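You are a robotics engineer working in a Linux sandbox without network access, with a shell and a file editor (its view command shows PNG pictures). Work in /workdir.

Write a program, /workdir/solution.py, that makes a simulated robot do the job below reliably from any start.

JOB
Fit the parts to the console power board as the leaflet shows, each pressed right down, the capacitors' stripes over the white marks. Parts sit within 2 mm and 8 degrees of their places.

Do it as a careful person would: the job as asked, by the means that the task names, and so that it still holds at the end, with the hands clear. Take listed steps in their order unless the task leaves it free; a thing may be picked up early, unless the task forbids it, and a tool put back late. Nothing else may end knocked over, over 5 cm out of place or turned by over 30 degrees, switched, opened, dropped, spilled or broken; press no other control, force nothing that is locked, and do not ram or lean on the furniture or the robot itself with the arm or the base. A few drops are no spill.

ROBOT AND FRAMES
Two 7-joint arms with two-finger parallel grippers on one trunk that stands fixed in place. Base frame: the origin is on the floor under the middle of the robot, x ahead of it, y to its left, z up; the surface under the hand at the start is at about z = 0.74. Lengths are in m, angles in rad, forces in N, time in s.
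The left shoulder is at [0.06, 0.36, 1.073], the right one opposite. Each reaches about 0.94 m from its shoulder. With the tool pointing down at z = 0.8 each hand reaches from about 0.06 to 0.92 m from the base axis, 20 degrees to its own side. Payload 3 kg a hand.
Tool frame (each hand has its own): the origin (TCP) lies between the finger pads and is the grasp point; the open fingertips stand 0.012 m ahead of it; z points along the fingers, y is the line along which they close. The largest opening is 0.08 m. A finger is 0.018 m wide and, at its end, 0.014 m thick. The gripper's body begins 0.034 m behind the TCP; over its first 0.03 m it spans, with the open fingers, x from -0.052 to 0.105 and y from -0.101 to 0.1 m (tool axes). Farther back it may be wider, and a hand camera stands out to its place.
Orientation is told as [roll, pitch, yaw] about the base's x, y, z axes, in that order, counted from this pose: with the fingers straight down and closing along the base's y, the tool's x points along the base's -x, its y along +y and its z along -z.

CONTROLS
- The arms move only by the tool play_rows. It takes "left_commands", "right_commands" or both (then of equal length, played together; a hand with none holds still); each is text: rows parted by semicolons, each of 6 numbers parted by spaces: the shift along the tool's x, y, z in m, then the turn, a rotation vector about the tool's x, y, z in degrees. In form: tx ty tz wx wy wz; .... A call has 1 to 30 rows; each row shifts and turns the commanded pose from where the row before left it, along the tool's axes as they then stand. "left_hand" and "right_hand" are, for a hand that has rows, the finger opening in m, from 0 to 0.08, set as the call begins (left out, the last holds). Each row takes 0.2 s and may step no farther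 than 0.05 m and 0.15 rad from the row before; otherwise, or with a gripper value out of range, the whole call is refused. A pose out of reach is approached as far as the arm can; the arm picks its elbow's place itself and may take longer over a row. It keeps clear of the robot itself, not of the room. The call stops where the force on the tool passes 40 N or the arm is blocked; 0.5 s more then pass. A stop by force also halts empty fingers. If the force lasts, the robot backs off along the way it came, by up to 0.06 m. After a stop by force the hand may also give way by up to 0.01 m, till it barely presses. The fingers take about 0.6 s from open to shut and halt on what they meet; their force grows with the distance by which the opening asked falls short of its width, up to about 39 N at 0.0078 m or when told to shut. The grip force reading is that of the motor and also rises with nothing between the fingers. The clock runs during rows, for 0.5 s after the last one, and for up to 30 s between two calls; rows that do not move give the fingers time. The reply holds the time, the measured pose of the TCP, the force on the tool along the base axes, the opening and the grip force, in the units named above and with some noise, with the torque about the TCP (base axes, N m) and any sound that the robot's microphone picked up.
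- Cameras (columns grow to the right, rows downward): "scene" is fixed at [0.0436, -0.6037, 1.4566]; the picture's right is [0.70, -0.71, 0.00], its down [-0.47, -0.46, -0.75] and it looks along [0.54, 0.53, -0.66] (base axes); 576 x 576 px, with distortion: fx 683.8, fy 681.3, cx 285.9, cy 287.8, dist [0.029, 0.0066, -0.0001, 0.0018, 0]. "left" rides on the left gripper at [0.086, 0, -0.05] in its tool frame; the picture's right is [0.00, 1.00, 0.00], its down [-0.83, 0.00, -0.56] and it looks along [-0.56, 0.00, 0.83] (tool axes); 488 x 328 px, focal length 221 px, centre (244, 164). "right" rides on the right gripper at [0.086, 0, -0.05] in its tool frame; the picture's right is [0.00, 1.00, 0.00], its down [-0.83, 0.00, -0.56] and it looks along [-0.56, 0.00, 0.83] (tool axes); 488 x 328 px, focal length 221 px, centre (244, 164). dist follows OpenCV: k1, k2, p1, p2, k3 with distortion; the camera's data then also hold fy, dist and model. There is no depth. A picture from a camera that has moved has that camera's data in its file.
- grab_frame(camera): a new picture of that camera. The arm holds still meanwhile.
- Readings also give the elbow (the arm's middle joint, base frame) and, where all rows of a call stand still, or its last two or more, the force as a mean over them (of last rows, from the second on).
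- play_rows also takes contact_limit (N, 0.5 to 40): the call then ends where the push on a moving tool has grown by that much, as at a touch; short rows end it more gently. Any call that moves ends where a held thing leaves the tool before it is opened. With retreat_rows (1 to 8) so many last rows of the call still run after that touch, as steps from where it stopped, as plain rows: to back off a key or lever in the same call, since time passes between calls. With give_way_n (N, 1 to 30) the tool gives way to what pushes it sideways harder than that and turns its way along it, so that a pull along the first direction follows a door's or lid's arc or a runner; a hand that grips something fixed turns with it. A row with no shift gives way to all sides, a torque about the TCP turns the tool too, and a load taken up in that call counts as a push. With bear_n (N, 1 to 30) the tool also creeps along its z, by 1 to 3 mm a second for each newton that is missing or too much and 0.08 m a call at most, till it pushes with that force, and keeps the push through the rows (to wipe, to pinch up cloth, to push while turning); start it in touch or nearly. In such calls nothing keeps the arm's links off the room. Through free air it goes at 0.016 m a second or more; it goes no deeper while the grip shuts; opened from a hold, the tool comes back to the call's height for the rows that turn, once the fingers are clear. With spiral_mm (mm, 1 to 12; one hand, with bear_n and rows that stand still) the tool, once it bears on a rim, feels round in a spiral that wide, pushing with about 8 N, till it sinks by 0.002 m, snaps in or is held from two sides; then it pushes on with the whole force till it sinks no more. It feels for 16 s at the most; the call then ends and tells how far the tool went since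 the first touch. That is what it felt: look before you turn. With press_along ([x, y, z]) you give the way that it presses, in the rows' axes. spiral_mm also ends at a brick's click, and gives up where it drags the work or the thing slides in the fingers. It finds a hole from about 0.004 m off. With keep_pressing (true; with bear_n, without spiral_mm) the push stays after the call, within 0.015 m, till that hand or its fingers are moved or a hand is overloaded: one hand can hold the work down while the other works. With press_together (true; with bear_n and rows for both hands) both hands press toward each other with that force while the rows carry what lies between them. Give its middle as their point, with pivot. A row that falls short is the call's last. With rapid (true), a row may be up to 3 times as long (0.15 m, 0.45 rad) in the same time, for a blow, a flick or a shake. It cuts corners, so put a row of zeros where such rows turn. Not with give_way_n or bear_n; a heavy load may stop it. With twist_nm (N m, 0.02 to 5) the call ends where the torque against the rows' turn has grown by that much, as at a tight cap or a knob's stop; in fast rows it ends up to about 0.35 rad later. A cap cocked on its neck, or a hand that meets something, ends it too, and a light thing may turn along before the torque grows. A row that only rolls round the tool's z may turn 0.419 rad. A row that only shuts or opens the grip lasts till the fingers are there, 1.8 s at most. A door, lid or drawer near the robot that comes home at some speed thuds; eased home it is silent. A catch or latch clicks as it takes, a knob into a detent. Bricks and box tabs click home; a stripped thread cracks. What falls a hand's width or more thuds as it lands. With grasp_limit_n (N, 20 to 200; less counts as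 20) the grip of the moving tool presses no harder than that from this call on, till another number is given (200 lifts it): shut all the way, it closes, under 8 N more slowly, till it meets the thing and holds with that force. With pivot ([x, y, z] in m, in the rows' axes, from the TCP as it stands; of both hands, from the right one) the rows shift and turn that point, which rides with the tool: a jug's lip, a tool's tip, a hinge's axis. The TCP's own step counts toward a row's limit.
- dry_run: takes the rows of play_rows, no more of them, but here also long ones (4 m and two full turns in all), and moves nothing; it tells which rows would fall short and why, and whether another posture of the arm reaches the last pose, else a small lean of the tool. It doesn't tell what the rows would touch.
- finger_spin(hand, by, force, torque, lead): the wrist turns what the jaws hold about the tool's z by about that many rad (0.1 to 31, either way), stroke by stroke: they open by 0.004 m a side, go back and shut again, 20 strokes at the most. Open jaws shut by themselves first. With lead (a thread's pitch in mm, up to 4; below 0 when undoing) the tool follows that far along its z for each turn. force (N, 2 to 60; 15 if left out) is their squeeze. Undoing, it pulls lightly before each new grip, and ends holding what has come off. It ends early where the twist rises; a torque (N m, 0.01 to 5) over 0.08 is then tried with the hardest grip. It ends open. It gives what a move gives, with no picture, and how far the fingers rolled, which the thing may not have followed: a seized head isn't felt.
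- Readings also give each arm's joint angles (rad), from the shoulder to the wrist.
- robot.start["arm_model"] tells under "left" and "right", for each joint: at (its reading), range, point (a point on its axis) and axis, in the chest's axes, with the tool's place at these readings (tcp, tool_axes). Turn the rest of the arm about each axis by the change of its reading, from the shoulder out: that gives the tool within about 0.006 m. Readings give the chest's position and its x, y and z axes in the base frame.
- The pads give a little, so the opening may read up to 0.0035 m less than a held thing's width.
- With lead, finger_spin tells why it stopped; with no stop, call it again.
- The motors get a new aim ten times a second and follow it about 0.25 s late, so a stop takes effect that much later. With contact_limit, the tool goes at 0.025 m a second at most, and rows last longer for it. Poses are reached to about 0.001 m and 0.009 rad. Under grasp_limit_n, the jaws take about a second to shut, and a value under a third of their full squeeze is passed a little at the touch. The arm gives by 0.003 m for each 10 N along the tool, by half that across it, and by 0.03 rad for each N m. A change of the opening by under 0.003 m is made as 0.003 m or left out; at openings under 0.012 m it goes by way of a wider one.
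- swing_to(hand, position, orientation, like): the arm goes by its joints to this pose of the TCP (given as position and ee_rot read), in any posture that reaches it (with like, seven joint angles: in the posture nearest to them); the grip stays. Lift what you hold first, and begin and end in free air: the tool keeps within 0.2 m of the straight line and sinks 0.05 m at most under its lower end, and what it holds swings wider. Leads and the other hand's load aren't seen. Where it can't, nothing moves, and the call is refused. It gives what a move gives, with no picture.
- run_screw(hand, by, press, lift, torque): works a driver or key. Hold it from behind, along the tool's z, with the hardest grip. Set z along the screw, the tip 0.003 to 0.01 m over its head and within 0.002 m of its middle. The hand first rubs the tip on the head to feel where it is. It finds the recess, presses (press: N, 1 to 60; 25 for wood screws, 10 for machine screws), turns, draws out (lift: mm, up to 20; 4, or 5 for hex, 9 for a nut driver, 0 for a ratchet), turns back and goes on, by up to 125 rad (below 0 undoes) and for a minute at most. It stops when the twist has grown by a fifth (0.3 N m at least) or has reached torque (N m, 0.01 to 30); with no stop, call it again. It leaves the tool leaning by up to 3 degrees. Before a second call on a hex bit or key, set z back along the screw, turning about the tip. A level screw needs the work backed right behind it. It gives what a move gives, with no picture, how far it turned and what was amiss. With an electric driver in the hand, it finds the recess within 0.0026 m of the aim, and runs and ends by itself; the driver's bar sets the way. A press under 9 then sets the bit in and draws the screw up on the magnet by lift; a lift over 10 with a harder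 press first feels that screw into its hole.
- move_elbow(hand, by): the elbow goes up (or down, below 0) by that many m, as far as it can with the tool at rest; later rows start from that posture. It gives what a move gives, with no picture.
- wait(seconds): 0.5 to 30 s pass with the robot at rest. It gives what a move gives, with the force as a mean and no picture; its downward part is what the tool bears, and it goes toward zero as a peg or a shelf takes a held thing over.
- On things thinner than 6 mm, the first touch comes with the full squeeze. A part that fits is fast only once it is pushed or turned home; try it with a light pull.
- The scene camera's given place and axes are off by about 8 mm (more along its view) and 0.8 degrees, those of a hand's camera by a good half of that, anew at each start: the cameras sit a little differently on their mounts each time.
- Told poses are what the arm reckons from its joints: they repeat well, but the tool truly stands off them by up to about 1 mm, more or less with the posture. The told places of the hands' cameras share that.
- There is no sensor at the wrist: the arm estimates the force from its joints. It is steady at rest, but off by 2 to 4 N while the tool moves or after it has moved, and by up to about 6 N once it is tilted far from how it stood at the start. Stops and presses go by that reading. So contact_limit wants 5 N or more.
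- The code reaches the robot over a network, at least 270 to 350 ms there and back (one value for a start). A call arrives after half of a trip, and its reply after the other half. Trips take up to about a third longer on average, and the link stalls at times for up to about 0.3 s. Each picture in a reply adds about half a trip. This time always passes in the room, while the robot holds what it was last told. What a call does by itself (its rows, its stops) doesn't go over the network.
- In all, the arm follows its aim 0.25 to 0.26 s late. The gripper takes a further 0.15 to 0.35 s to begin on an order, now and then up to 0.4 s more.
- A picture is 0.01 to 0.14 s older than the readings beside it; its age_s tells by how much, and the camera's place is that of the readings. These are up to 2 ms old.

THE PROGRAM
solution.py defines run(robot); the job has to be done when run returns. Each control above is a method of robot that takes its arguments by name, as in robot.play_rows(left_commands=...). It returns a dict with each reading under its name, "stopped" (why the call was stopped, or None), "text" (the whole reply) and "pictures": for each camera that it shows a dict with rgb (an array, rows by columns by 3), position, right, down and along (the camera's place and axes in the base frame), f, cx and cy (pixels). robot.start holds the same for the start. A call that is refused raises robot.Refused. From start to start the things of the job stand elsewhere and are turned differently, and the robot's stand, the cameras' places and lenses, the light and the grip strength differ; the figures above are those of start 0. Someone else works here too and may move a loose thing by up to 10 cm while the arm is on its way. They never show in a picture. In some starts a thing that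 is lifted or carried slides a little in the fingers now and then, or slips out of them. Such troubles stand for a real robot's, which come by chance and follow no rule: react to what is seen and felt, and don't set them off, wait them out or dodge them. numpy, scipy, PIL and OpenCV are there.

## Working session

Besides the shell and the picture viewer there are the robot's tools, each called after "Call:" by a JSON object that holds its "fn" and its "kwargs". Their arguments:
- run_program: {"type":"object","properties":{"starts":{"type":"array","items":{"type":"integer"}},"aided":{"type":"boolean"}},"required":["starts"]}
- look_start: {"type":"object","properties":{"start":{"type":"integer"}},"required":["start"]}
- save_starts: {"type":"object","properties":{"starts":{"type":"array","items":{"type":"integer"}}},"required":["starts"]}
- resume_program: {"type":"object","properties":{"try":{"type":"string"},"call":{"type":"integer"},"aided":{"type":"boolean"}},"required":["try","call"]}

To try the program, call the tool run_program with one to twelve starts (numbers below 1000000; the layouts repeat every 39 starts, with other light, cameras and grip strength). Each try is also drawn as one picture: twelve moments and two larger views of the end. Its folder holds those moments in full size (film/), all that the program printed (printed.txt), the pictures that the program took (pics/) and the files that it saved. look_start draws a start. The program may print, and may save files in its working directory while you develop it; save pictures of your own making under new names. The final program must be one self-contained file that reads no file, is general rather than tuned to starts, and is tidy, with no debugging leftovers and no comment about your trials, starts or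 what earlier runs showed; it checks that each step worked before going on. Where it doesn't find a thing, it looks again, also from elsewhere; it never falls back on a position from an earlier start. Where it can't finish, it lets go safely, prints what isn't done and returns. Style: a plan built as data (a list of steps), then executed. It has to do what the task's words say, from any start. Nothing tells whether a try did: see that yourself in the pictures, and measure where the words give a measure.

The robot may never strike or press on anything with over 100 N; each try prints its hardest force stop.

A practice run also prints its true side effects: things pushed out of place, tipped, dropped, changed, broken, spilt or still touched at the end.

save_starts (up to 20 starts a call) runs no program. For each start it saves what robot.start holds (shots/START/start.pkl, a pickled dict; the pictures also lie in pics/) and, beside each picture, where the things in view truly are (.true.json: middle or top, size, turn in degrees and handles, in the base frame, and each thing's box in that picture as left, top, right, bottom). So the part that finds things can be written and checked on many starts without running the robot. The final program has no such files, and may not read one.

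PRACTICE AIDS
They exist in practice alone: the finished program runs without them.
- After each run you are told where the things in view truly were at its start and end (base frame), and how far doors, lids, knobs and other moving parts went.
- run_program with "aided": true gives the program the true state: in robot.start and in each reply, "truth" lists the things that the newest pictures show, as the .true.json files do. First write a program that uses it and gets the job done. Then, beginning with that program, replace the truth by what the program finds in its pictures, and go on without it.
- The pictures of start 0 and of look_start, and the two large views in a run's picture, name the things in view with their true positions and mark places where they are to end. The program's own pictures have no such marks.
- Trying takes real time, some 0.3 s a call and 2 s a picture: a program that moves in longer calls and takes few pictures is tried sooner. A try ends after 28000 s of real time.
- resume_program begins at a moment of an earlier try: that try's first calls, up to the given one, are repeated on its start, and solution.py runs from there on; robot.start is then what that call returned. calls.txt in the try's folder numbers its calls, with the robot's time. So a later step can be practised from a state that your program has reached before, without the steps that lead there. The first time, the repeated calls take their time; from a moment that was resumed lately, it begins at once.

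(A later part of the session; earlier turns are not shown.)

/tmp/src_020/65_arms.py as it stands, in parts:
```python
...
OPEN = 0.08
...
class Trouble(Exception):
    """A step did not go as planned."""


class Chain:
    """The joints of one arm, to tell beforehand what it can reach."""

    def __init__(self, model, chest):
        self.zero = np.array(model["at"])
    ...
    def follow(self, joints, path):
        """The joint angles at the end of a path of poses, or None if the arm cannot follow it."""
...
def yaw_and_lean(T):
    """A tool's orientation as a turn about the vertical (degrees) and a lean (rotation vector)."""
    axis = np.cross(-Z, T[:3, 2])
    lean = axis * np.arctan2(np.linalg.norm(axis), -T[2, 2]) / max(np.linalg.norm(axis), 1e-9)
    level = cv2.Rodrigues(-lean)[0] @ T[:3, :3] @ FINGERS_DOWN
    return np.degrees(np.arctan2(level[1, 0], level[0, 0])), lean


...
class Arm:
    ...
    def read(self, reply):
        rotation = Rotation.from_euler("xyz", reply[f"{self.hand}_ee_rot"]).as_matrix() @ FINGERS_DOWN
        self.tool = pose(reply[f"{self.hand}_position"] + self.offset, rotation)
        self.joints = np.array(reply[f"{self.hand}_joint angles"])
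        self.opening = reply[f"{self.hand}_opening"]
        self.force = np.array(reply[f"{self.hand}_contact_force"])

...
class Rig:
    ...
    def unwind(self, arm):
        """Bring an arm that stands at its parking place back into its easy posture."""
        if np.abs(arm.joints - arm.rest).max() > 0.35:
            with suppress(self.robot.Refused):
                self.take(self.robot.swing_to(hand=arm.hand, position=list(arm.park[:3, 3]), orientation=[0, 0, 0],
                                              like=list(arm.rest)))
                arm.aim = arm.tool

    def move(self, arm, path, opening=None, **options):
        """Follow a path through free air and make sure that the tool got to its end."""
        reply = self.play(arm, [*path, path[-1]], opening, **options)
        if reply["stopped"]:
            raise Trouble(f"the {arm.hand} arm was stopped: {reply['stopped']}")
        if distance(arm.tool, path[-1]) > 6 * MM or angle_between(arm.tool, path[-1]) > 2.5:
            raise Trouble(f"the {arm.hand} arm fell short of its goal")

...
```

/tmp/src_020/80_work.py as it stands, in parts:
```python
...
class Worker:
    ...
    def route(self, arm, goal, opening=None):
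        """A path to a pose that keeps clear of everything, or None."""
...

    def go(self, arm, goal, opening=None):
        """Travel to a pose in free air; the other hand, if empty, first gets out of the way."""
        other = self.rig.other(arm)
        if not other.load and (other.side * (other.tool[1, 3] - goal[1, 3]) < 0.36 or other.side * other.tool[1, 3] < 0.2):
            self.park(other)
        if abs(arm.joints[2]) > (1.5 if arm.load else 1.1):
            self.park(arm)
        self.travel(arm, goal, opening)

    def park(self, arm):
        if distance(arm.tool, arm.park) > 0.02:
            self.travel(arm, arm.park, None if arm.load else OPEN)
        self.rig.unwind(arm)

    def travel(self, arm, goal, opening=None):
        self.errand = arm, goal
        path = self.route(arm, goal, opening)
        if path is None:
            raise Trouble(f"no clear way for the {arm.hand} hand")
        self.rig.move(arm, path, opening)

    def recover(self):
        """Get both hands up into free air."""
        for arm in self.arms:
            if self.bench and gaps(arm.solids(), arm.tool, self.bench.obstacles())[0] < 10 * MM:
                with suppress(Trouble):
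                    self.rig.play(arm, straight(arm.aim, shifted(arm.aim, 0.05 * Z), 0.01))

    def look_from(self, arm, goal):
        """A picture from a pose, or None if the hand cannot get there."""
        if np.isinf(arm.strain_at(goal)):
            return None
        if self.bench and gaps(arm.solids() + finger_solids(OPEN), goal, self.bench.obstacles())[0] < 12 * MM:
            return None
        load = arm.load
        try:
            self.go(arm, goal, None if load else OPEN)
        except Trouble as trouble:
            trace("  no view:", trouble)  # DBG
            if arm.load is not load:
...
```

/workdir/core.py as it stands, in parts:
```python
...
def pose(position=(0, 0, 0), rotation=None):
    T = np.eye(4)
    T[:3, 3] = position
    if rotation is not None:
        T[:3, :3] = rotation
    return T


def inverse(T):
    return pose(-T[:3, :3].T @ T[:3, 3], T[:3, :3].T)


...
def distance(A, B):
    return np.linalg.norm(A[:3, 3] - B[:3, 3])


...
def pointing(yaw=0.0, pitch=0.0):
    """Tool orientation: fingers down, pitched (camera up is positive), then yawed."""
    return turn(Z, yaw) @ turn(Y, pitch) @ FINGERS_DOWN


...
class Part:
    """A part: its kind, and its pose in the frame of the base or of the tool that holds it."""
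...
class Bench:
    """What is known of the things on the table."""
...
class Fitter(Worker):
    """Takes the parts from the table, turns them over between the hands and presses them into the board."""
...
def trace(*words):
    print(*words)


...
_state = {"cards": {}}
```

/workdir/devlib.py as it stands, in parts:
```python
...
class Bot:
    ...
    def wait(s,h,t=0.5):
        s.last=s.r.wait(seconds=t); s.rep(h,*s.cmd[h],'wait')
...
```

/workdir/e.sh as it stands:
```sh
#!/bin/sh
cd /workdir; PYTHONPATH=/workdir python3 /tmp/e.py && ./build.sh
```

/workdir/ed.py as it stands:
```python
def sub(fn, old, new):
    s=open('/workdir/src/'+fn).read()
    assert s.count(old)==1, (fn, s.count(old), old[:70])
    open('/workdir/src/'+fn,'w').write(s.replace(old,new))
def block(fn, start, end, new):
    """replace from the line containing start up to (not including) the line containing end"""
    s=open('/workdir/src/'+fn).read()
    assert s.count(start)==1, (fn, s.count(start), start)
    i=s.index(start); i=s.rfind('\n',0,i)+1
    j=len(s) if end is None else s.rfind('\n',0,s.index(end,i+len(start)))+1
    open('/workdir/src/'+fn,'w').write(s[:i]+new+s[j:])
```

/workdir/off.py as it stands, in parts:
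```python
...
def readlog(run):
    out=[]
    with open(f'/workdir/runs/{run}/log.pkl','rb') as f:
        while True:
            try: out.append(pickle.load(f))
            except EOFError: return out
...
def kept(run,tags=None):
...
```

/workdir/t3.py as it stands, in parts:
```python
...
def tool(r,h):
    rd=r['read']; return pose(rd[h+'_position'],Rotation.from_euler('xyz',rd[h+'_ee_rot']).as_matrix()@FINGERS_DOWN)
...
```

View /workdir/v/a.png

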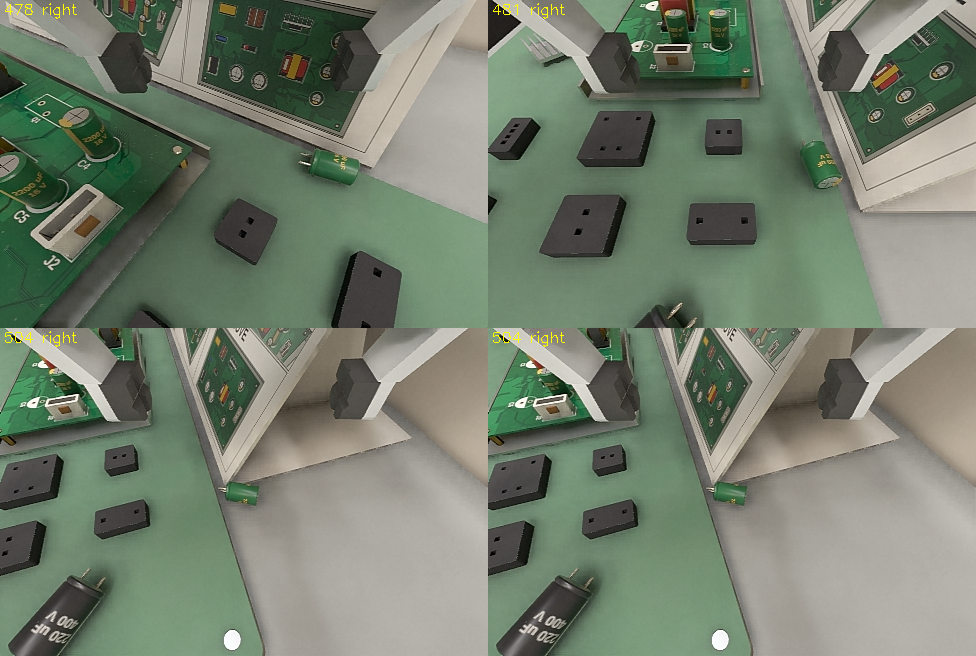

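```bash
cd /workdir && cat > t67.py <<'E'
import sys,glob,re
for d in sorted(sum((glob.glob(f'runs/{p}*') for p in sys.argv[1:]),[])):
    try: T=[re.sub(r'np.float64|array| cpu\d+','',l.rstrip()) for l in open(d+'/trace.txt') if not re.search('mark|settle|spin|ends|spot|dry|board moved|hover|reply',l)]
    except OSError: continue
    for i,l in enumerate(T):
        if ']   or ' in l:
            rev=next(x for x in T[i::-1] if 'review' in x)
            nxt=[]
            for x in T[i+1:i+30]:
                x=re.sub(r'^\[.*?\] +','',x); x=re.sub(r' +',' ',x)
                if x.startswith(('push would','grip','TROUBLE','push ','set down','hand over','FITTED')): nxt.append(x[:34])
                if x.startswith('review'): nxt.append('> '+re.search(r'\[.*?\]',x).group(0)); break
            print(d[5:], re.sub(r' +',' ',re.sub(r' \d+s\]','',rev))[:62], '|', re.sub(r' +',' ',l[l.find('or'):])[:14], '|', '; '.join(nxt))
E
python3 t67.py 015 016 017 018 019 020 023 | awk '!/cannot be got/' | cut -c1-260
```

```text
019_start0 [493 review small capacitor [725.41 152.86 748.27] [ 0.45 -0.8 | or 7.0 (False, | push would cost 4.6; push left [ 6.26 94.79 0. ] ((-97.; > [731.2 238.49 747.77]
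019_start1 [515 review small capacitor [600.1 200.91 755.63] [0.99 0.11 0 | or 7.5 (False, | push would cost 2.2; push left [20. -0. 0.] ((89.986638; > [617.73 200.42 755.45]
019_start14 [75 review output connector [ 658.41 -209.03 754.24] [ 1. -0.  | or 8.8 (False, | push would cost 3.4; push right [-1.11 19.97 0. ] ((3.1; > [ 658.38 -199.1 754.23]
019_start17 [633 review small capacitor [538.69 198.12 755.39] [-0.83 -0.5 | or 7.6 (True,  | push would cost 11.9; grip 31.4 of 34.0; set down 0.0 [ 0. -100. 8.29] ((-9; > [324.02 10.08 755.87]
019_start18 [812 review transistor heat sink [327.81 487.83 750.58] [ 0.21 | or 6.4 (False, | push would cost inf; TROUBLE the part has moved; TROUBLE the part is not where it w; TROUBLE the part is not where it w; TROUBLE the part is not where it w; TROUBLE t
019_start19 [495 review small capacitor [ 543.2 -170.04 756.15] [ 0.99 -0. | or 6.8 (False, | push would cost 3.2; push left [33.94 -8.56 0. ] ((-14.; > [ 567.86 -176.85 755.57]
019_start19 [513 review small capacitor [ 567.86 -176.85 755.57] [ 0.98 -0 | or 6.0 (False, | push would cost 3.3; push left [19.45 -4.68 0. ] ((-13.; > [ 570.58 -177.89 755.33]
019_start19 [531 review small capacitor [ 570.58 -177.89 755.33] [ 0.99 -0 | or 6.2 (False, | push would cost 3.8; push left [19.42 -4.77 0. ] ((-13.; > [ 588.82 -182.47 756.13]
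019_start19 [595 review small capacitor [515.26 236.52 756.29] [-0.83 -0.5 | or 6.4 (False, | push would cost 1.9; push left [ -1.54 -49.98 0. ] ((-1; > [515.59 186.66 756.34]
019_start22 [203 review film capacitor [ 691.62 -279.57 755.05] [-0.02 0.9 | or 6.5 (False, | push would cost 3.1; push right [-13.46 14.79 0. ] ((13; > [ 687.59 -274.57 753.01]
019_start22 [532 review small capacitor [759.17 96.02 755.44] [ 0.99 -0.11 | or 8.5 (True,  | push would cost 12.6; grip 30.7 of 32.0; set down 0.0 [-290. 20. 8.15] ((-9; > [643.41 200.61 755.87]
019_start24 [511 review small capacitor [647.85 265.72 746.95] [-0.18 0.98 | or inf None | push would cost 4.2; push left [-0.98 79.99 0. ] ((-91.; > [648.11 272. 747.26]
019_start24 [534 review small capacitor [648.11 272. 747.26] [-0.1 0.99 -0 | or inf None | push would cost 4.1; push left [-0.08 80. 0. ] ((-89.94; > [650.49 351.54 747.54]
019_start27 [257 review film capacitor [ 505.1 -277.85 752.95] [0.02 1. 0. | or inf None | push would cost inf; > [ 465.15 -283.48 759.31]
019_start27 [285 review film capacitor [ 505.06 -277.79 753.16] [ 0. 1. -0 | or 11.0 (True, | push would cost 2.1; push right [-19.99 -0.48 0. ] ((1.; > [ 483.54 -278.01 753.04]
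019_start37 [455 review small capacitor [586.02 304.45 748.33] [ 0.83 -0.5 | or 6.1 (False, | push would cost 2.4; push left [49.94 -2.35 0. ] ((87.3; > [634.99 302.37 747.7 ]
019_start37 [522 review small capacitor [ 602.79 -182.86 756.23] [ 0.99 -0 | or 7.6 (True,  | push would cost 3.4; push right [ -8.07 -94.66 0. ] ((-; > [ 595.85 -278.34 755.74]
019_start6 [308 review copper choke [482.78 271.61 757.99] [-0.01 1. -0.  | or 6.9 (True,  | push would cost inf; grip 31.0 of 34.0; set down 0.0 [-290. 20. 10.09] ((4; > [643.66 300.86 757.18]
019_start7 [210 review film capacitor [ 786.96 -217.27 749.51] [0.31 0.95 | or 9.2 (True,  | push would cost 4.3; push right [19.45 4.65 0. ] ((13.4; > [ 794.87 -214.74 744.9 ]
019_start7 [227 review film capacitor [ 794.87 -214.74 744.9 ] [ 0.01 1.  | or inf None | push would cost inf; TROUBLE the film capacitor cannot ; > [ 794.53 -215.2 745.89]
019_start7 [235 review film capacitor [ 794.53 -215.2 745.89] [0. 1. 0.]  | or inf None | push would cost inf; TROUBLE the film capacitor cannot ; > [ 794.92 -214.81 745.56]
019_start7 [241 review film capacitor [ 794.92 -214.81 745.56] [0.02 1. 0 | or inf None | push would cost inf; TROUBLE the film capacitor cannot ; > [ 794.37 -215.43 745.76]
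019_start7 [248 review film capacitor [ 794.37 -215.43 745.76] [ 0.02 1.  | or 7.3 (False, | push would cost inf; grip 25.0 of 26.0; hand over [ 0. 0. 19.] [0. 1. 0.] ; grip 10.6 of 11.0; FITTED C1; > [565.05 230.33 767.05]
019_start7 [616 review small capacitor [750.93 292.33 755.68] [0.99 0.16  | or 8.4 (False, | push would cost 10.6; TROUBLE the fingers met something ; > [750.97 291.67 755.14]
019_start7 [633 review small capacitor [750.97 291.67 755.14] [ 0.98 0.17 | or 8.8 (False, | push would cost 10.5; TROUBLE the fingers met something ; > [751.35 292.55 755.22]
019_start7 [649 review small capacitor [751.35 292.55 755.22] [0.99 0.13  | or 9.6 (False, | push would cost 11.2; TROUBLE the fingers met something ; > [750.8 293.28 754.44]
019_start7 [664 review small capacitor [750.8 293.28 754.44] [ 0.99 0.16  | or 9.8 (True,  | push would cost 11.4; grip 32.2 of 34.0; set down 0.0 [-290. 20. 9.73] ((0.; > [641.96 302.67 755.44]
020_start43 [518 review small capacitor [ 482.19 -244.88 755.3 ] [ 0.96 0. | or 6.8 (False, | push would cost 10.8; grip 13.9 of 16.0; hand over [ 0. 0. 23.5] [-0.97 -0.; grip 14.9 of 16.0; FITTED C6; > [344.85 -7.72 754.52]
020_start47 [540 review small capacitor [ 528.56 -189.6 755.93] [0.97 0.22 | or 9.3 (True,  | push would cost 6.8; push right [ 37.54 -70.65 0. ] ((2; > [ 541.29 -212.03 755.36]
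020_start47 [553 review small capacitor [ 541.29 -212.03 755.36] [0.98 0.2 | or 7.9 (True,  | push would cost 8.2; grip 31.9 of 34.0; set down 0.0 [ 0. -75. 8.42] ((180; TROUBLE the part is not where it w; > [328.37 39.67 755.84]
020_start47 [761 review large capacitor [594.42 261.33 749.01] [ 0.33 -0.9 | or 8.8 (True,  | push would cost 2.3; push left [ 3.63 34.81 0. ] ((-95.; TROUBLE the part is not where it w; > [ 445.9 -292.67 759.49]
020_start54 [513 review small capacitor [598.37 145.47 755.81] [ 1. 0.06 - | or 7.2 (False, | push would cost 6.8; push left [-13.82 78.8 0. ] ((9.94; TROUBLE the part is not where it w; > [606.03 218.27 755.47]
020_start54 [551 review small capacitor [606.03 218.27 755.47] [ 0.98 0.19 | or 8.6 (True,  | push would cost inf; grip 30.6 of 33.0; set down 0.0 [-290. 20. 8.02] ((90; > [493.65 201.93 755.55]
020_start55 [202 review film capacitor [ 608.1 -261.67 753.03] [ 0.01 1. - | or 7.6 (True,  | push would cost 5.5; push right [-11.82 -32.94 0. ] ((-; TROUBLE the part is not where it w; > [ 615.91 -278.68 752.87]
020_start55 [567 review small capacitor [ 608.26 -153.99 755.93] [ 1. -0.0 | or 7.8 (True,  | push would cost inf; grip 31.0 of 33.0; set down 0.0 [ 29. -100. 8.44] ((1; > [374.16 -17.62 755.99]
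020_start59 [299 review copper choke [702.39 131.37 759.32] [-0.03 1. 0.02 | or 7.5 (True,  | push would cost inf; grip 30.8 of 33.0; set down 0.0 [-87. -75. 10.67] ((1; > [499.35 48.02 758.66]
020_start59 [452 review small capacitor [648.57 213.44 756.62] [0.99 0.17  | or 6.2 (False, | push would cost 2.5; push left [-34.26 7.16 0. ] ((-11.; > [620.13 218.87 755.99]
020_start59 [558 review small capacitor [ 690.8 -178.73 755.36] [0.98 0.2  | or 8.1 (True,  | push would cost 4.4; push right [ 1.32 -94.99 0. ] ((0.; > [ 691.75 -273.61 755.36]
020_start64 [444 review small capacitor [ 682.73 -200.41 755.61] [0.99 0.1 | or 7.3 (True,  | push would cost 5.9; push right [ -6.56 -18.89 0. ] ((-; > [ 675.57 -217.63 755.45]
020_start65 [290 review copper choke [742.3 190.16 759.21] [0.04 1. 0.01]  | or 7.8 (True,  | push would cost 9.2; grip 31.0 of 35.0; set down 0.0 [-29. -75. 10.59] ((1; TROUBLE the part is not where it w
020_start67 [483 review small capacitor [593.84 252.26 746.44] [ 0.88 0.47 | or inf None | push would cost inf; TROUBLE the small capacitor cannot; > [593.87 253.38 747.85]
020_start67 [494 review small capacitor [593.87 253.38 747.85] [ 0.85 0.53 | or inf None | push would cost 3.5; push left [31.35 56.94 0. ] ((151.; TROUBLE no clear way for the left ; > [593.81 253.44 747.48]
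020_start67 [504 review small capacitor [593.81 253.44 747.48] [0.85 0.53  | or inf None | push would cost inf; TROUBLE the small capacitor cannot; > [594.39 253.38 747.44]
020_start67 [514 review small capacitor [594.39 253.38 747.44] [0.86 0.51  | or inf None | push would cost inf; TROUBLE the small capacitor cannot; > [594.06 253.62 747.2 ]
020_start67 [524 review small capacitor [594.06 253.62 747.2 ] [0.83 0.56  | or inf None | push would cost inf; TROUBLE the small capacitor cannot; > [594.03 253.14 747.81]
020_start67 [535 review small capacitor [594.03 253.14 747.81] [ 0.84 0.53 | or inf None | push would cost 9.4; push left [ 9.98 17.33 0. ] ((150.; TROUBLE no clear way for the left ; > [593.86 253.43 747.31]
020_start67 [545 review small capacitor [593.86 253.43 747.31] [0.86 0.52  | or inf None | push would cost inf; TROUBLE the small capacitor cannot; > [594.31 253.21 747.17]
020_start67 [555 review small capacitor [594.31 253.21 747.17] [ 0.88 0.48 | or inf None | push would cost inf; TROUBLE the small capacitor cannot; > [593.89 253.33 747.41]
020_start67 [568 review small capacitor [593.89 253.33 747.41] [0.81 0.58  | or inf None | push would cost 9.6; push left [ 9.89 17.39 0. ] ((-33.; TROUBLE the part is not where it w; > [596.81 258.04 747.85]
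020_start67 [599 review small capacitor [596.81 258.04 747.85] [ 0.75 0.66 | or inf None | push would cost inf; TROUBLE the small capacitor cannot; > [596.7 258.16 748.21]
020_start67 [608 review small capacitor [596.7 258.16 748.21] [ 0.88 0.46  | or inf None | push would cost inf; TROUBLE the small capacitor cannot; > [596.96 258.05 747.23]
020_start67 [617 review small capacitor [596.96 258.05 747.23] [0.9 0.44 0 | or inf None | push would cost inf; TROUBLE the small capacitor cannot; > [596.62 257.85 747.62]
020_start67 [627 review small capacitor [596.62 257.85 747.62] [ 0.92 0.39 | or inf None | push would cost inf; TROUBLE the small capacitor cannot; > [596.77 258.18 747.51]
020_start67 [634 review small capacitor [596.77 258.18 747.51] [0.86 0.51  | or inf None | push would cost inf; TROUBLE the small capacitor cannot; > [596.87 258.53 747.95]
020_start67 [643 review small capacitor [596.87 258.53 747.95] [ 0.9 0.43  | or inf None | push would cost inf; TROUBLE the small capacitor cannot; > [597.03 257.82 747.36]
020_start67 [652 review small capacitor [597.03 257.82 747.36] [ 0.92 0.39 | or inf None | push would cost inf; TROUBLE the small capacitor cannot; > [596.63 257.78 747.56]
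020_start67 [662 review small capacitor [596.63 257.78 747.56] [ 0.92 0.38 | or inf None | push would cost inf; TROUBLE the small capacitor cannot; > [596.92 257.96 747.44]
020_start67 [672 review small capacitor [596.92 257.96 747.44] [0.88 0.47  | or inf None | push would cost inf; TROUBLE the small capacitor cannot; > [596.8 258.62 747.92]
020_start67 [681 review small capacitor [596.8 258.62 747.92] [ 0.89 0.46  | or inf None | push would cost inf; TROUBLE the small capacitor cannot; > [597.05 257.91 747.4 ]
020_start67 [690 review small capacitor [597.05 257.91 747.4 ] [ 0.92 0.39 | or inf None | push would cost inf; TROUBLE the small capacitor cannot; > [596.81 257.88 747.54]
020_start67 [700 review small capacitor [596.81 257.88 747.54] [ 0.91 0.4  | or inf None | push would cost inf; TROUBLE the small capacitor cannot; > [596.84 257.88 747.49]
020_start67 [707 review small capacitor [596.84 257.88 747.49] [0.87 0.49  | or inf None | push would cost inf; TROUBLE the small capacitor cannot; > [596.61 258.42 748.29]
020_start67 [716 review small capacitor [596.61 258.42 748.29] [ 0.89 0.45 | or inf None | push would cost inf; TROUBLE the small capacitor cannot; > [596.9 257.59 747.68]
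020_start67 [725 review small capacitor [596.9 257.59 747.68] [0.92 0.39 0 | or inf None | push would cost inf; TROUBLE the small capacitor cannot; > [596.6 257.8 747.36]
020_start67 [735 review small capacitor [596.6 257.8 747.36] [ 0.91 0.42 - | or inf None | push would cost inf; TROUBLE the small capacitor cannot; > [596.62 257.87 747.75]
020_start67 [745 review small capacitor [596.62 257.87 747.75] [0.89 0.46  | or inf None | push would cost inf; TROUBLE the small capacitor cannot; > [596.87 258.47 748.14]
020_start67 [754 review small capacitor [596.87 258.47 748.14] [ 0.9 0.44  | or inf None | push would cost inf; TROUBLE the small capacitor cannot; > [596.8 257.97 747.75]
020_start67 [763 review small capacitor [596.8 257.97 747.75] [ 0.89 0.45  | or inf None | push would cost inf; TROUBLE the small capacitor cannot; > [596.52 257.6 747.41]
020_start67 [773 review small capacitor [596.52 257.6 747.41] [ 0.93 0.36  | or inf None | push would cost inf; TROUBLE the small capacitor cannot
023_start104 [291 review copper choke [742.03 191.68 758.92] [0.04 1. 0. ]  | or 9.5 (True,  | push would cost 5.8; push left [-18.29 8.1 0. ] ((-23.8; > [721.97 201.56 757.58]
023_start104 [307 review copper choke [721.97 201.56 757.58] [0.01 1. 0. ]  | or 6.5 (False, | push would cost inf; grip 25.2 of 24.0; set down 0.0 [ 58. -75. 10.] ((90.; > [548.16 -47.68 758.26]
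023_start104 [507 review small capacitor [ 696.04 -186.11 756.02] [-0.23 0. | or 6.2 (False, | push would cost 4.3; push right [-17.42 9.83 0. ] ((150; > [ 684.9 -179.3 756.23]
023_start106 [450 review small capacitor [593.89 252.6 747.81] [0.83 0.56 0 | or inf None | push would cost 3.3; push left [32.33 56.39 0. ] ((-29.; > [627.21 309.16 747.56]
023_start31 [302 review copper choke [633.68 64.53 758.17] [0.04 1. 0.03]  | or 9.4 (True,  | push would cost inf; grip 30.9 of 35.0; set down 0.0 [-290. 20. 10.83] ((4; > [539.71 203.3 757.81]
023_start34 [433 review copper choke [650.53 199.3 757.24] [-0.01 1. -0.01 | or 9.3 (True,  | push would cost 4.1; push left [-6.75 18.83 0. ] ((19.7; > [644.72 217.37 757.88]
023_start34 [450 review copper choke [644.72 217.37 757.88] [-0.01 1. -0.0 | or 6.6 (False, | push would cost 7.7; grip 25.1 of 24.0; hand over [ 0. 0. 22.] [-0. -1. 0.; grip 19.4 of 20.0; FITTED L1; > [457.32 -81.96 769.03]
023_start34 [609 review small capacitor [439.73 187.43 756.05] [0.98 0.18  | or 6.2 (False, | push would cost 1.8; push left [-10.86 -16.79 0. ] ((-3; > [429.69 170.1 755.79]
023_start34 [721 review small capacitor [584.38 226.9 755.9 ] [ 0.98 -0.18 | or 6.3 (False, | push would cost 2.2; push left [ -0.32 -35. 0. ] ((-90.; > [584.59 220.53 755.61]
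023_start35 [132 review mains connector [534.33 215.11 756.4 ] [1. 0.01 0. | or 9.0 (True,  | push would cost 5.7; push left [22.06 76.9 0. ] ((73.99; > [554.19 283.33 748.04]
023_start68 [481 review small capacitor [ 562.79 -175.82 755.53] [0.99 0.1 | or 7.8 (True,  | push would cost 7.7; push right [ 9.5 -64.3 0. ] ((8.40; TROUBLE the part is not where it w; > [ 594.75 -213.26 747.87]
023_start68 [504 review small capacitor [ 594.75 -213.26 747.87] [0.25 0.9 | or inf None | push would cost inf; TROUBLE the small capacitor cannot; > [ 594.76 -212.97 747.72]
023_start68 [510 review small capacitor [ 594.76 -212.97 747.72] [ 0.36 0. | or inf None | push would cost inf; TROUBLE the small capacitor cannot; > [ 594.83 -213.08 747.56]
023_start68 [517 review small capacitor [ 594.83 -213.08 747.56] [0.29 0.9 | or inf None | push would cost inf; TROUBLE the small capacitor cannot; > [ 594.75 -213.41 747.86]
023_start68 [524 review small capacitor [ 594.75 -213.41 747.86] [ 0.29 0. | or inf None | push would cost inf; TROUBLE the small capacitor cannot; > [ 594.55 -213.2 747.94]
023_start68 [532 review small capacitor [ 594.55 -213.2 747.94] [ 0.22 0.9 | or inf None | push would cost inf; TROUBLE the small capacitor cannot; > [ 594.82 -212.82 747.79]
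023_start68 [538 review small capacitor [ 594.82 -212.82 747.79] [ 0.4 0.9 | or inf None | push would cost inf; TROUBLE the small capacitor cannot; > [ 595.1 -213.09 747.45]
023_start68 [545 review small capacitor [ 595.1 -213.09 747.45] [0.26 0.96 | or inf None | push would cost inf; TROUBLE the small capacitor cannot; > [ 594.42 -213.21 747.89]
023_start68 [551 review small capacitor [ 594.42 -213.21 747.89] [ 0.27 0. | or inf None | push would cost inf; TROUBLE the small capacitor cannot; > [ 594.67 -213.34 748.11]
023_start68 [559 review small capacitor [ 594.67 -213.34 748.11] [ 0.22 0. | or inf None | push would cost inf; TROUBLE the small capacitor cannot; > [ 594.96 -212.95 747.62]
023_start68 [565 review small capacitor [ 594.96 -212.95 747.62] [ 0.34 0. | or inf None | push would cost inf; TROUBLE the small capacitor cannot; > [ 594.69 -213.07 747.37]
023_start68 [572 review small capacitor [ 594.69 -213.07 747.37] [0.29 0.9 | or inf None | push would cost inf; TROUBLE the small capacitor cannot; > [ 594.48 -213.06 747.95]
023_start68 [579 review small capacitor [ 594.48 -213.06 747.95] [ 0.24 0. | or inf None | push would cost inf; TROUBLE the small capacitor cannot; > [ 594.81 -213.05 747.87]
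023_start68 [590 review small capacitor [ 594.81 -213.05 747.87] [ 0.23 0. | or inf None | push would cost inf; TROUBLE the small capacitor cannot; > [ 594.6 -212.78 747.99]
023_start68 [596 review small capacitor [ 594.6 -212.78 747.99] [ 0.36 0.9 | or inf None | push would cost inf; TROUBLE the small capacitor cannot; > [ 594.6 -213. 747.19]
023_start68 [603 review small capacitor [ 594.6 -213. 747.19] [0.27 0.96 0 | or inf None | push would cost inf; TROUBLE the small capacitor cannot; > [ 594.09 -213.32 748.3 ]
023_start68 [610 review small capacitor [ 594.09 -213.32 748.3 ] [ 0.26 0. | or inf None | push would cost inf; TROUBLE the small capacitor cannot; > [ 594.67 -213.14 747.83]
023_start68 [618 review small capacitor [ 594.67 -213.14 747.83] [ 0.18 0. | or inf None | push would cost inf; TROUBLE the small capacitor cannot; > [ 594.83 -212.87 747.59]
023_start68 [624 review small capacitor [ 594.83 -212.87 747.59] [ 0.37 0. | or inf None | push would cost inf; TROUBLE the small capacitor cannot; > [ 594.89 -212.98 747.47]
023_start68 [631 review small capacitor [ 594.89 -212.98 747.47] [0.39 0.9 | or inf None | push would cost inf; TROUBLE the small capacitor cannot; > [ 593.99 -213.02 748.11]
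023_start68 [638 review small capacitor [ 593.99 -213.02 748.11] [ 0.18 0. | or inf None | push would cost inf; TROUBLE the small capacitor cannot; > [ 594.9 -213.11 748.04]
023_start68 [646 review small capacitor [ 594.9 -213.11 748.04] [ 0.25 0.9 | or inf None | push would cost inf; TROUBLE the small capacitor cannot; > [ 594.79 -212.83 747.7 ]
023_start68 [652 review small capacitor [ 594.79 -212.83 747.7 ] [ 0.33 0. | or inf None | push would cost inf; TROUBLE the small capacitor cannot; > [ 594.75 -212.93 747.31]
023_start68 [659 review small capacitor [ 594.75 -212.93 747.31] [0.2 0.98 | or inf None | push would cost inf; TROUBLE the small capacitor cannot; > [ 594.55 -213.18 747.99]
023_start68 [666 review small capacitor [ 594.55 -213.18 747.99] [ 0.23 0. | or inf None | push would cost inf; TROUBLE the small capacitor cannot; > [ 594.78 -213.07 747.71]
023_start68 [674 review small capacitor [ 594.78 -213.07 747.71] [ 0.27 0. | or inf None | push would cost inf; TROUBLE the small capacitor cannot; > [ 594.67 -212.85 747.7 ]
023_start68 [680 review small capacitor [ 594.67 -212.85 747.7 ] [ 0.38 0. | or inf None | push would cost inf; TROUBLE the small capacitor cannot; > [ 594.81 -212.91 747.23]
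023_start68 [687 review small capacitor [ 594.81 -212.91 747.23] [0.33 0.9 | or inf None | push would cost inf; TROUBLE the small capacitor cannot; > [ 594.9 -212.97 747.21]
023_start68 [694 review small capacitor [ 594.9 -212.97 747.21] [0.34 0.94 | or inf None | push would cost inf; TROUBLE the small capacitor cannot
```

```bash
cd /workdir && cat x5.py | cut -c1-220 | head -60; cat off.py; cat src/99_run.py src/00_head.py; sed -n 150,160p runs/023_start33/calls.txt | cut -c1-150
```

```text
_shoves = shoves


def _run(robot):
    global shoves
    mode = int(robot.start["pictures"]["left"]["rgb"].sum()) % 2
    shoves = lambda *a: [replace(w, cost=w.cost + 4 * (w.drags != mode)) for w in _shoves(*a)]
    trace("HARD mode", mode)
    fitter = Fitter(robot)
    fitter.get_bearings()
    bench = fitter.bench
    spot = np.array([0.596, 0.257, 0.748])
    planner = Planner(bench, fitter.arms, "C6", SET_DOWN_COST)
    views = fitter.look_around(fitter.arms[0], spot, 60, (0.2, 0.26), 3)
    bench.discover(views, apply(inverse(bench.tray), spot)[:2], (0.09, 0.09))
    for _ in range(5):
        hard = min(bench.candidates(planner.name), key=lambda part: np.linalg.norm(part.middle - spot))
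        trace("HARD", hard.middle * 1e3)
        try:
            fitter.fetch(planner, [hard])
        except Trouble as trouble:
            trace("TROUBLE", trouble)
            fitter.setbacks += 1
            fitter.recover()
        if any(arm.load for arm in fitter.arms):
            break
    fitter.stand_clear()
import pickle, time, sys
from core import *
import core
np.set_printoptions(precision=2,suppress=True,linewidth=170)
def mkview(c,r):
    p=r['pictures'][c]; rd=r['read']
    R=np.column_stack([p['right'],p['down'],p['along']]); u,_,vt=np.linalg.svd(R)
    told=pose(p['position'],u@vt)
    tool=pose(rd[c+'_position'],Rotation.from_euler('xyz',rd[c+'_ee_rot']).as_matrix()@FINGERS_DOWN)
    return View(c,p['rgb'],np.array([p['f'],p['cx'],p['cy']]),told,tool,rd[c+'_opening'])
def load(run):
    L=pickle.load(open(f'/workdir/runs/{run}/log.pkl','rb'))
    return [(t,mkview(c,r),r) for t,c,r in L if c!='scene']
def calib(L,verbose=False):
    V=[v for t,v,r in L if t=='board']
    t0=time.time(); board,sc=search_board(V[0],0.765)
    if verbose: print('search',board[:3,3]*1e3,np.degrees(np.arctan2(board[1,0],board[0,0])),sc,time.time()-t0)
    S=[]
    for v in V:
        s=sight_board(v,board)
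        if s: S.append((v,s[0],s[1]))
        if verbose: print(v.hand,s and (len(s[0]),s[2][:3,3]*1e3,np.std(v.project(apply(s[2],s[0]))[0]-s[1]).round(2)))
    if verbose: print(time.time()-t0)
    board,m=calibrate(S,board)
    for t,v,r in L: v.camera=v.told@m[v.hand]
    for h in HANDS:
        if any(v.hand==h for v in V):
            card=mat_colour([v for v in V if v.hand==h])
            for t,v,r in L:
                if v.hand==h: v.colours=balanced(v.rgb,card,True)
    if verbose: print('board',board[:3,3]*1e3,np.degrees(to_vector(board)[3:]),{h:to_vector(x)*[1e3,1e3,1e3,57.3,57.3,57.3] for h,x in m.items()},time.time()-t0)
    return board,m,S
def overlay(v,items,centre,half=50,sc=4,plain=False):
    u=np.round(v.project(centre)[0]).astype(int); x0,y0=u[0]-half,u[1]-half
    M=np.array([[sc,0,(0.5-x0)*sc-0.5],[0,sc,(0.5-y0)*sc-0.5]],float)
    im=cv2.warpAffine(v.rgb,M,(2*half*sc,2*half*sc),flags=cv2.INTER_CUBIC)
    im=(255*(im/255.)**0.7).astype(np.uint8)[...,::-1].copy()
    if not plain:
      for shape,T in items:
        lab,_=draw(shape,inverse(v.camera)@T,v.lens,(x0,y0,2*half,2*half),sc)
        e=(lab!=np.roll(lab,1,0))|(lab!=np.roll(lab,1,1))
        im[e]=(0.35*im[e]+0.65*np.array((255,0,255))).astype(np.uint8)
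    return cv2.rotate(im,cv2.ROTATE_180)
def sheet(ims,n,name='v/a.png'):
    ims=list(ims)
    while len(ims)%n: ims.append(np.zeros_like(ims[0]))
    cv2.imwrite('/workdir/'+name,np.vstack([np.hstack(ims[i:i+n]) for i in range(0,len(ims),n)]))
def readlog(run):
    out=[]
    with open(f'/workdir/runs/{run}/log.pkl','rb') as f:
        while True:
            try: out.append(pickle.load(f))
            except EOFError: return out
def unpack(r):
    r=dict(r); r['pictures']={c:{**p,'rgb':cv2.imdecode(p['rgb'],1)} for c,p in r.get('pictures',{}).items()}
    return r
class Replay:
    class Refused(Exception): pass
    def __init__(s,run,strict=True):
        s.log=readlog(run); s.start=unpack(s.log[0][2]); s.i=0; s.strict=strict
    def __getattr__(s,name):
        def call(**a):
            s.i+=1
            if s.i>=len(s.log): raise KeyboardInterrupt('end of log')
            n,b,r=s.log[s.i]
            if n!=name or (s.strict and a!=b): raise KeyboardInterrupt(f'diverged at {s.i}: {n} {str(b)[:100]} / {name} {str(a)[:100]}')
            if 'refused' in r: raise s.Refused(r['refused'])
            return unpack(r)
        return call
def views_of(run):
    out=[];last=None
    for i,(n,a,r) in enumerate(readlog(run)):
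        if n=='grab_frame':
            v=mkview(a['camera'],{**unpack(r),'read':last}); v.call=i; out.append(v)
        elif 'left_position' in r: last=r
    return out
def truth_of(run):
    D={}
    for n,a,r in readlog(run):
        for t in r.get('truth',[]):
            old=[k for k in D if k[0]==t['name'] and np.linalg.norm(np.subtract(k[1],t['centre']))<0.015]
            for k in old: del D[k]
            D[t['name'],tuple(t['centre'])]=t
    return list(D.values())
import zlib
def kept(run,tags=None):
    log=readlog(run); out=[]
    with open(f'/workdir/runs/{run}/keep.pkl','rb') as f:
        while True:
            try: tag,call,slim,things=pickle.loads(zlib.decompress(pickle.load(f)))
            except EOFError: return out
            if tags and tag not in tags: continue
            V=[]
            for d in slim:
                c,card,even=d.pop('call'),d.pop('card'),d.pop('even'); d.pop('told',0)
                v=View(**d); v.rgb=cv2.imdecode(log[c][2]['pictures'][v.hand]['rgb'],1); v.hidden=v.hidden.astype(np.float32)
                v.colours=balanced(v.rgb,card,even); v.call=c; v.card=card; v.truth=log[c][2].get('truth'); V.append(v)
            for k,t in things.items():
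                if isinstance(t,dict) and 'name' in t: things[k]=mkpart(t)
                elif isinstance(t,dict) and 'board' in t:
                    B=Bench(t['board']); vars(B).update(t); B.loose=[mkpart(p) for p in t['loose']]; things[k]=B
            out.append((tag,call,V,things))
def mkpart(d): return Part(**{k:v for k,v in d.items() if k in Part.__dataclass_fields__})
def with_jaws(view,opening):
    fingers=finger_shape(opening)
    labels=draw(fingers,inverse(view.camera),view.lens,(0,0,*view.rgb.shape[1::-1]))[0]
    jaws=np.array([0]+[m=="black" for m in fingers.materials],np.uint8)[labels]
    return replace(view,ground=GROUNDS.index("jaw")*cv2.dilate(jaws,np.ones((3,3),np.uint8)))


# ----------------------------------------------------------------------------------- the plan

PLAN = [
    ("get_bearings",),
    ("fit", "J2"), ("fit", "J1"),
    ("fit", "C1"), ("fit", "RV1"),
    ("fit", "D1"),
    ("fit", "L1"),
    ("fit", "T1"),
    ("fit", "C5"), ("fit", "C4"), ("fit", "C6"),
    ("fit", "Q1"),
    ("fit", "C2"), ("fit", "C3"),
    ("stand_clear",),
]


def run(robot):
    fitter = Fitter(robot)
    try:
        for skill, *arguments in PLAN:
            getattr(fitter, skill)(*arguments)
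    except Trouble as trouble:
        left = [place for skill, *places in PLAN for place in places if not fitter.bench or place not in fitter.bench.fitted]
        print(f"Stopped, as {trouble}. Not fitted: {', '.join(left) or 'nothing'}.")
        with suppress(Trouble):
            fitter.stand_clear()
        trace("GAVE UP", trouble)  # DBG
"""Fit the thirteen parts to the console power board in the order of the leaflet.

Poses are 4 x 4 matrices in the base frame, in metres; the shape tables are in millimetres.
A part's own frame has its origin in the middle of the underside of its body, z up (the pins
point along -z), and x and y along the board's x and y when it is fitted.
"""
import itertools
from contextlib import suppress
from dataclasses import dataclass, replace
from functools import cache

import cv2
import numpy as np
from scipy.optimize import least_squares
from scipy.spatial.transform import Rotation

MM = 1e-3
HANDS = ("left", "right")
OTHER = {"left": "right", "right": "left"}
SIDE = {"left": 1.0, "right": -1.0}
X, Y, Z = np.eye(3)

150 241.1 s play_rows
151 242.1 s play_rows
152 244.3 s play_rows
153 246.5 s play_rows
154 248.4 s play_rows
155 249.0 s dry_run
156 249.3 s dry_run
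157 249.6 s dry_run
158 249.9 s dry_run
159 250.2 s dry_run
160 250.5 s dry_run
```

```bash
cd /workdir && export OMP_NUM_THREADS=1 OPENBLAS_NUM_THREADS=1 && cat > /tmp/e.py <<'E'
from ed import *
sub('65_arms.py', '''    """A step did not go as planned."""

''', '''    """A step did not go as planned."""


class NoWay(Trouble):
    """There is no clear path that the arm can follow."""

''')
sub('65_arms.py', '''"""Bring an arm that stands at its parking place back into its easy posture."""''', '''"""Swing an arm that stands in free air into its easy posture at its parking place."""''')
block('80_work.py', '    def go(self, arm, goal, opening=None):', '    def recover(self):', '''    def go(self, arm, goal, opening=None):
        """Travel to a pose in free air; the other hand, if empty, first gets out of the way."""
        other = self.rig.other(arm)
        if not other.load and (other.side * (other.tool[1, 3] - goal[1, 3]) < 0.36 or other.side * other.tool[1, 3] < 0.2):
            self.park(other)
        if abs(arm.joints[2]) > (1.5 if arm.load else 1.1):
            self.park(arm)
        try:
            self.travel(arm, goal, opening)
        except NoWay:
            if distance(arm.tool, arm.park) < 0.02:
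                raise
            self.park(arm)
            self.travel(arm, goal, opening)

    def park(self, arm):
        try:
            if distance(arm.tool, arm.park) > 0.02:
                self.travel(arm, arm.park, None if arm.load else OPEN)
        except NoWay:
            self.back_off(arm)
        self.rig.unwind(arm)

    def back_off(self, arm):
        """Take a hand whose joints are near their ends up and to its own side, as far as they let it go."""
        (x, y, z), upright = arm.aim[:3, 3], pointing(yaw_and_lean(arm.aim)[0])
        for (aside, lift), rotation in itertools.product(((0.16, 0.12), (0.08, 0.12), (0.0, 0.1)), (upright, arm.aim[:3, :3])):
            with suppress(NoWay):
                return self.travel(arm, pose((min(x, 0.5), y + arm.side * aside, np.clip(z + lift, 0.93, 1.05)), rotation))
        raise NoWay(f"the {arm.hand} hand cannot get away")

    def travel(self, arm, goal, opening=None):
        self.errand = arm, goal
        path = self.route(arm, goal, opening)
        if path is None:
            raise NoWay(f"no clear way for the {arm.hand} hand")
        self.rig.move(arm, path, opening)

''')
E
./e.sh; cat > mkx.py <<'E'
# mkx.py RUN CALL BODY.py -> xr.py: a resume experiment; BODY defines experiment(fitter)
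import sys,base64
from off import *
run,call=sys.argv[1],int(sys.argv[2])
L=readlog(run); K=[k for k in kept(run) if k[1]<=call]
start={k:v for k,v in L[0][2].items() if k not in('truth','text')}
start['pictures']={c:{k:v for k,v in p.items() if k!='rgb'} for c,p in start['pictures'].items()}
arms={}
for tag,c,V,th in K:
    if tag in('review','footprint','seated','hover'):
        for v in V:
            r=[r for n,a,r in L[:v.call] if 'left_position' in r][-1]
            arms[v.hand]=dict(eye=inverse(v.tool)@v.camera,offset=v.tool[:3,3]-r[v.hand+'_position'],card=v.card)
B=[th['bench'] for t,c,V,th in K if 'bench' in th][-1]
bench={**vars(B),'loose':[dict(vars(p)) for p in B.loose]}
blob=base64.b64encode(pickle.dumps((start,arms,bench))).decode()
open('xr.py','w').write(f'''

{open(sys.argv[3]).read()}

def _run(robot):
    import base64
    start, arms, bench = _pickle.loads(base64.b64decode("{blob}"))
    now, robot.start = robot.start, start
    fitter = Fitter(robot)
    fitter.bench = Bench(bench["board"])
    vars(fitter.bench).update(bench, loose=[Part(**p) for p in bench["loose"]])
    for arm in fitter.arms:
        vars(arm).update(arms[arm.hand])
        _state["cards"][arm.hand] = arm.card
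        arm.read(robot.wait(seconds=0.5))
        arm.aim = arm.tool
    fitter.errand = fitter.arms[0], fitter.arms[0].tool
    experiment(fitter)
''')
E
cat > xb.py <<'E'
def experiment(fitter):
    left, right = fitter.arms
    for _ in range(2):
        trace("joints", right.joints, right.tool[:3, 3])
        fitter.park(right)
    trace("joints", right.joints, right.tool[:3, 3])
E
python3 mkx.py 023_start33 154 xb.py && ./build.sh xr.py
```

```text
(no output)
```

Call:
{"fn": "resume_program", "kwargs": {"try": "023_start33", "call": 154}}

```text
start 33: the program ran to its end; ended at 271 s after 47 calls; force stops 0; side effects: power inlet is still touched; picture: runs/024_start33/film.png
truly, at the start (base frame, m): mains connector middle [0.352, 0.118, 0.757], turned 132.0 degrees; disc varistor middle [0.415, 0.23, 0.763], turned -90.0 degrees; film capacitor middle [0.535, -0.278, 0.753], turned 3.0 degrees; copper choke middle [0.385, -0.065, 0.758], turned 131.0 degrees; bridge rectifier middle [0.415, -0.15, 0.763], turned 90.0 degrees; large capacitor middle [0.499, 0.195, 0.759], turned -105.0 degrees; large capacitor middle [0.465, -0.186, 0.76], turned -97.0 degrees; transistor heat sink middle [0.328, 0.232, 0.756], turned -145.0 degrees; transformer middle [0.628, -0.272, 0.762], turned 36.0 degrees; small capacitor middle [0.579, 0.245, 0.756], turned 1.0 degrees; small capacitor middle [0.555, -0.15, 0.766], turned -90.0 degrees; small capacitor middle [0.38, 0.184, 0.756], turned 14.0 degrees; output connector middle [0.454, -0.305, 0.755], turned -72.0 degrees; leaflet middle [0.732, -0.006, 0.873], turned -89.0 degrees; console power board middle [0.515, 0.01, 0.757], turned -90.0 degrees; green job tray middle [0.475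, 0.01, 0.767], turned -90.0 degrees
truly, at the end (base frame, m): mains connector middle [0.415, 0.003, 0.842], turned -90.0 degrees; film capacitor middle [0.535, -0.278, 0.753], turned 3.0 degrees; copper choke middle [0.385, -0.065, 0.758], turned 131.0 degrees; bridge rectifier middle [0.415, -0.15, 0.763], turned 90.0 degrees; large capacitor middle [0.499, 0.194, 0.759], turned -105.0 degrees; large capacitor middle [0.465, -0.186, 0.76], turned -95.0 degrees; transistor heat sink middle [0.328, 0.232, 0.756], turned -145.0 degrees; transformer middle [0.628, -0.272, 0.762], turned 36.0 degrees; small capacitor middle [0.579, 0.245, 0.756], turned 1.0 degrees; small capacitor middle [0.555, -0.15, 0.766], turned -90.0 degrees; small capacitor middle [0.38, 0.184, 0.756], turned 14.0 degrees; output connector middle [0.517, -0.09, 0.769], turned -90.0 degrees; green job tray middle [0.475, 0.01, 0.767], turned -90.0 degrees; console power board middle [0.515, 0.01, 0.757], turned -90.0 degrees; leaflet middle [0.732, -0.006, 0.873], turned -89.0 degrees; white parts box inner wall middle [0.422, -0.7, 0.741], turned to 0.0 degrees (shut 90.0, open 0.0)
truly, parts that move: white parts box inner wall turns from 90 (shut) to 0 (open) degrees: 0 at the start, 0 to 0 on the way, 0 at the end
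```

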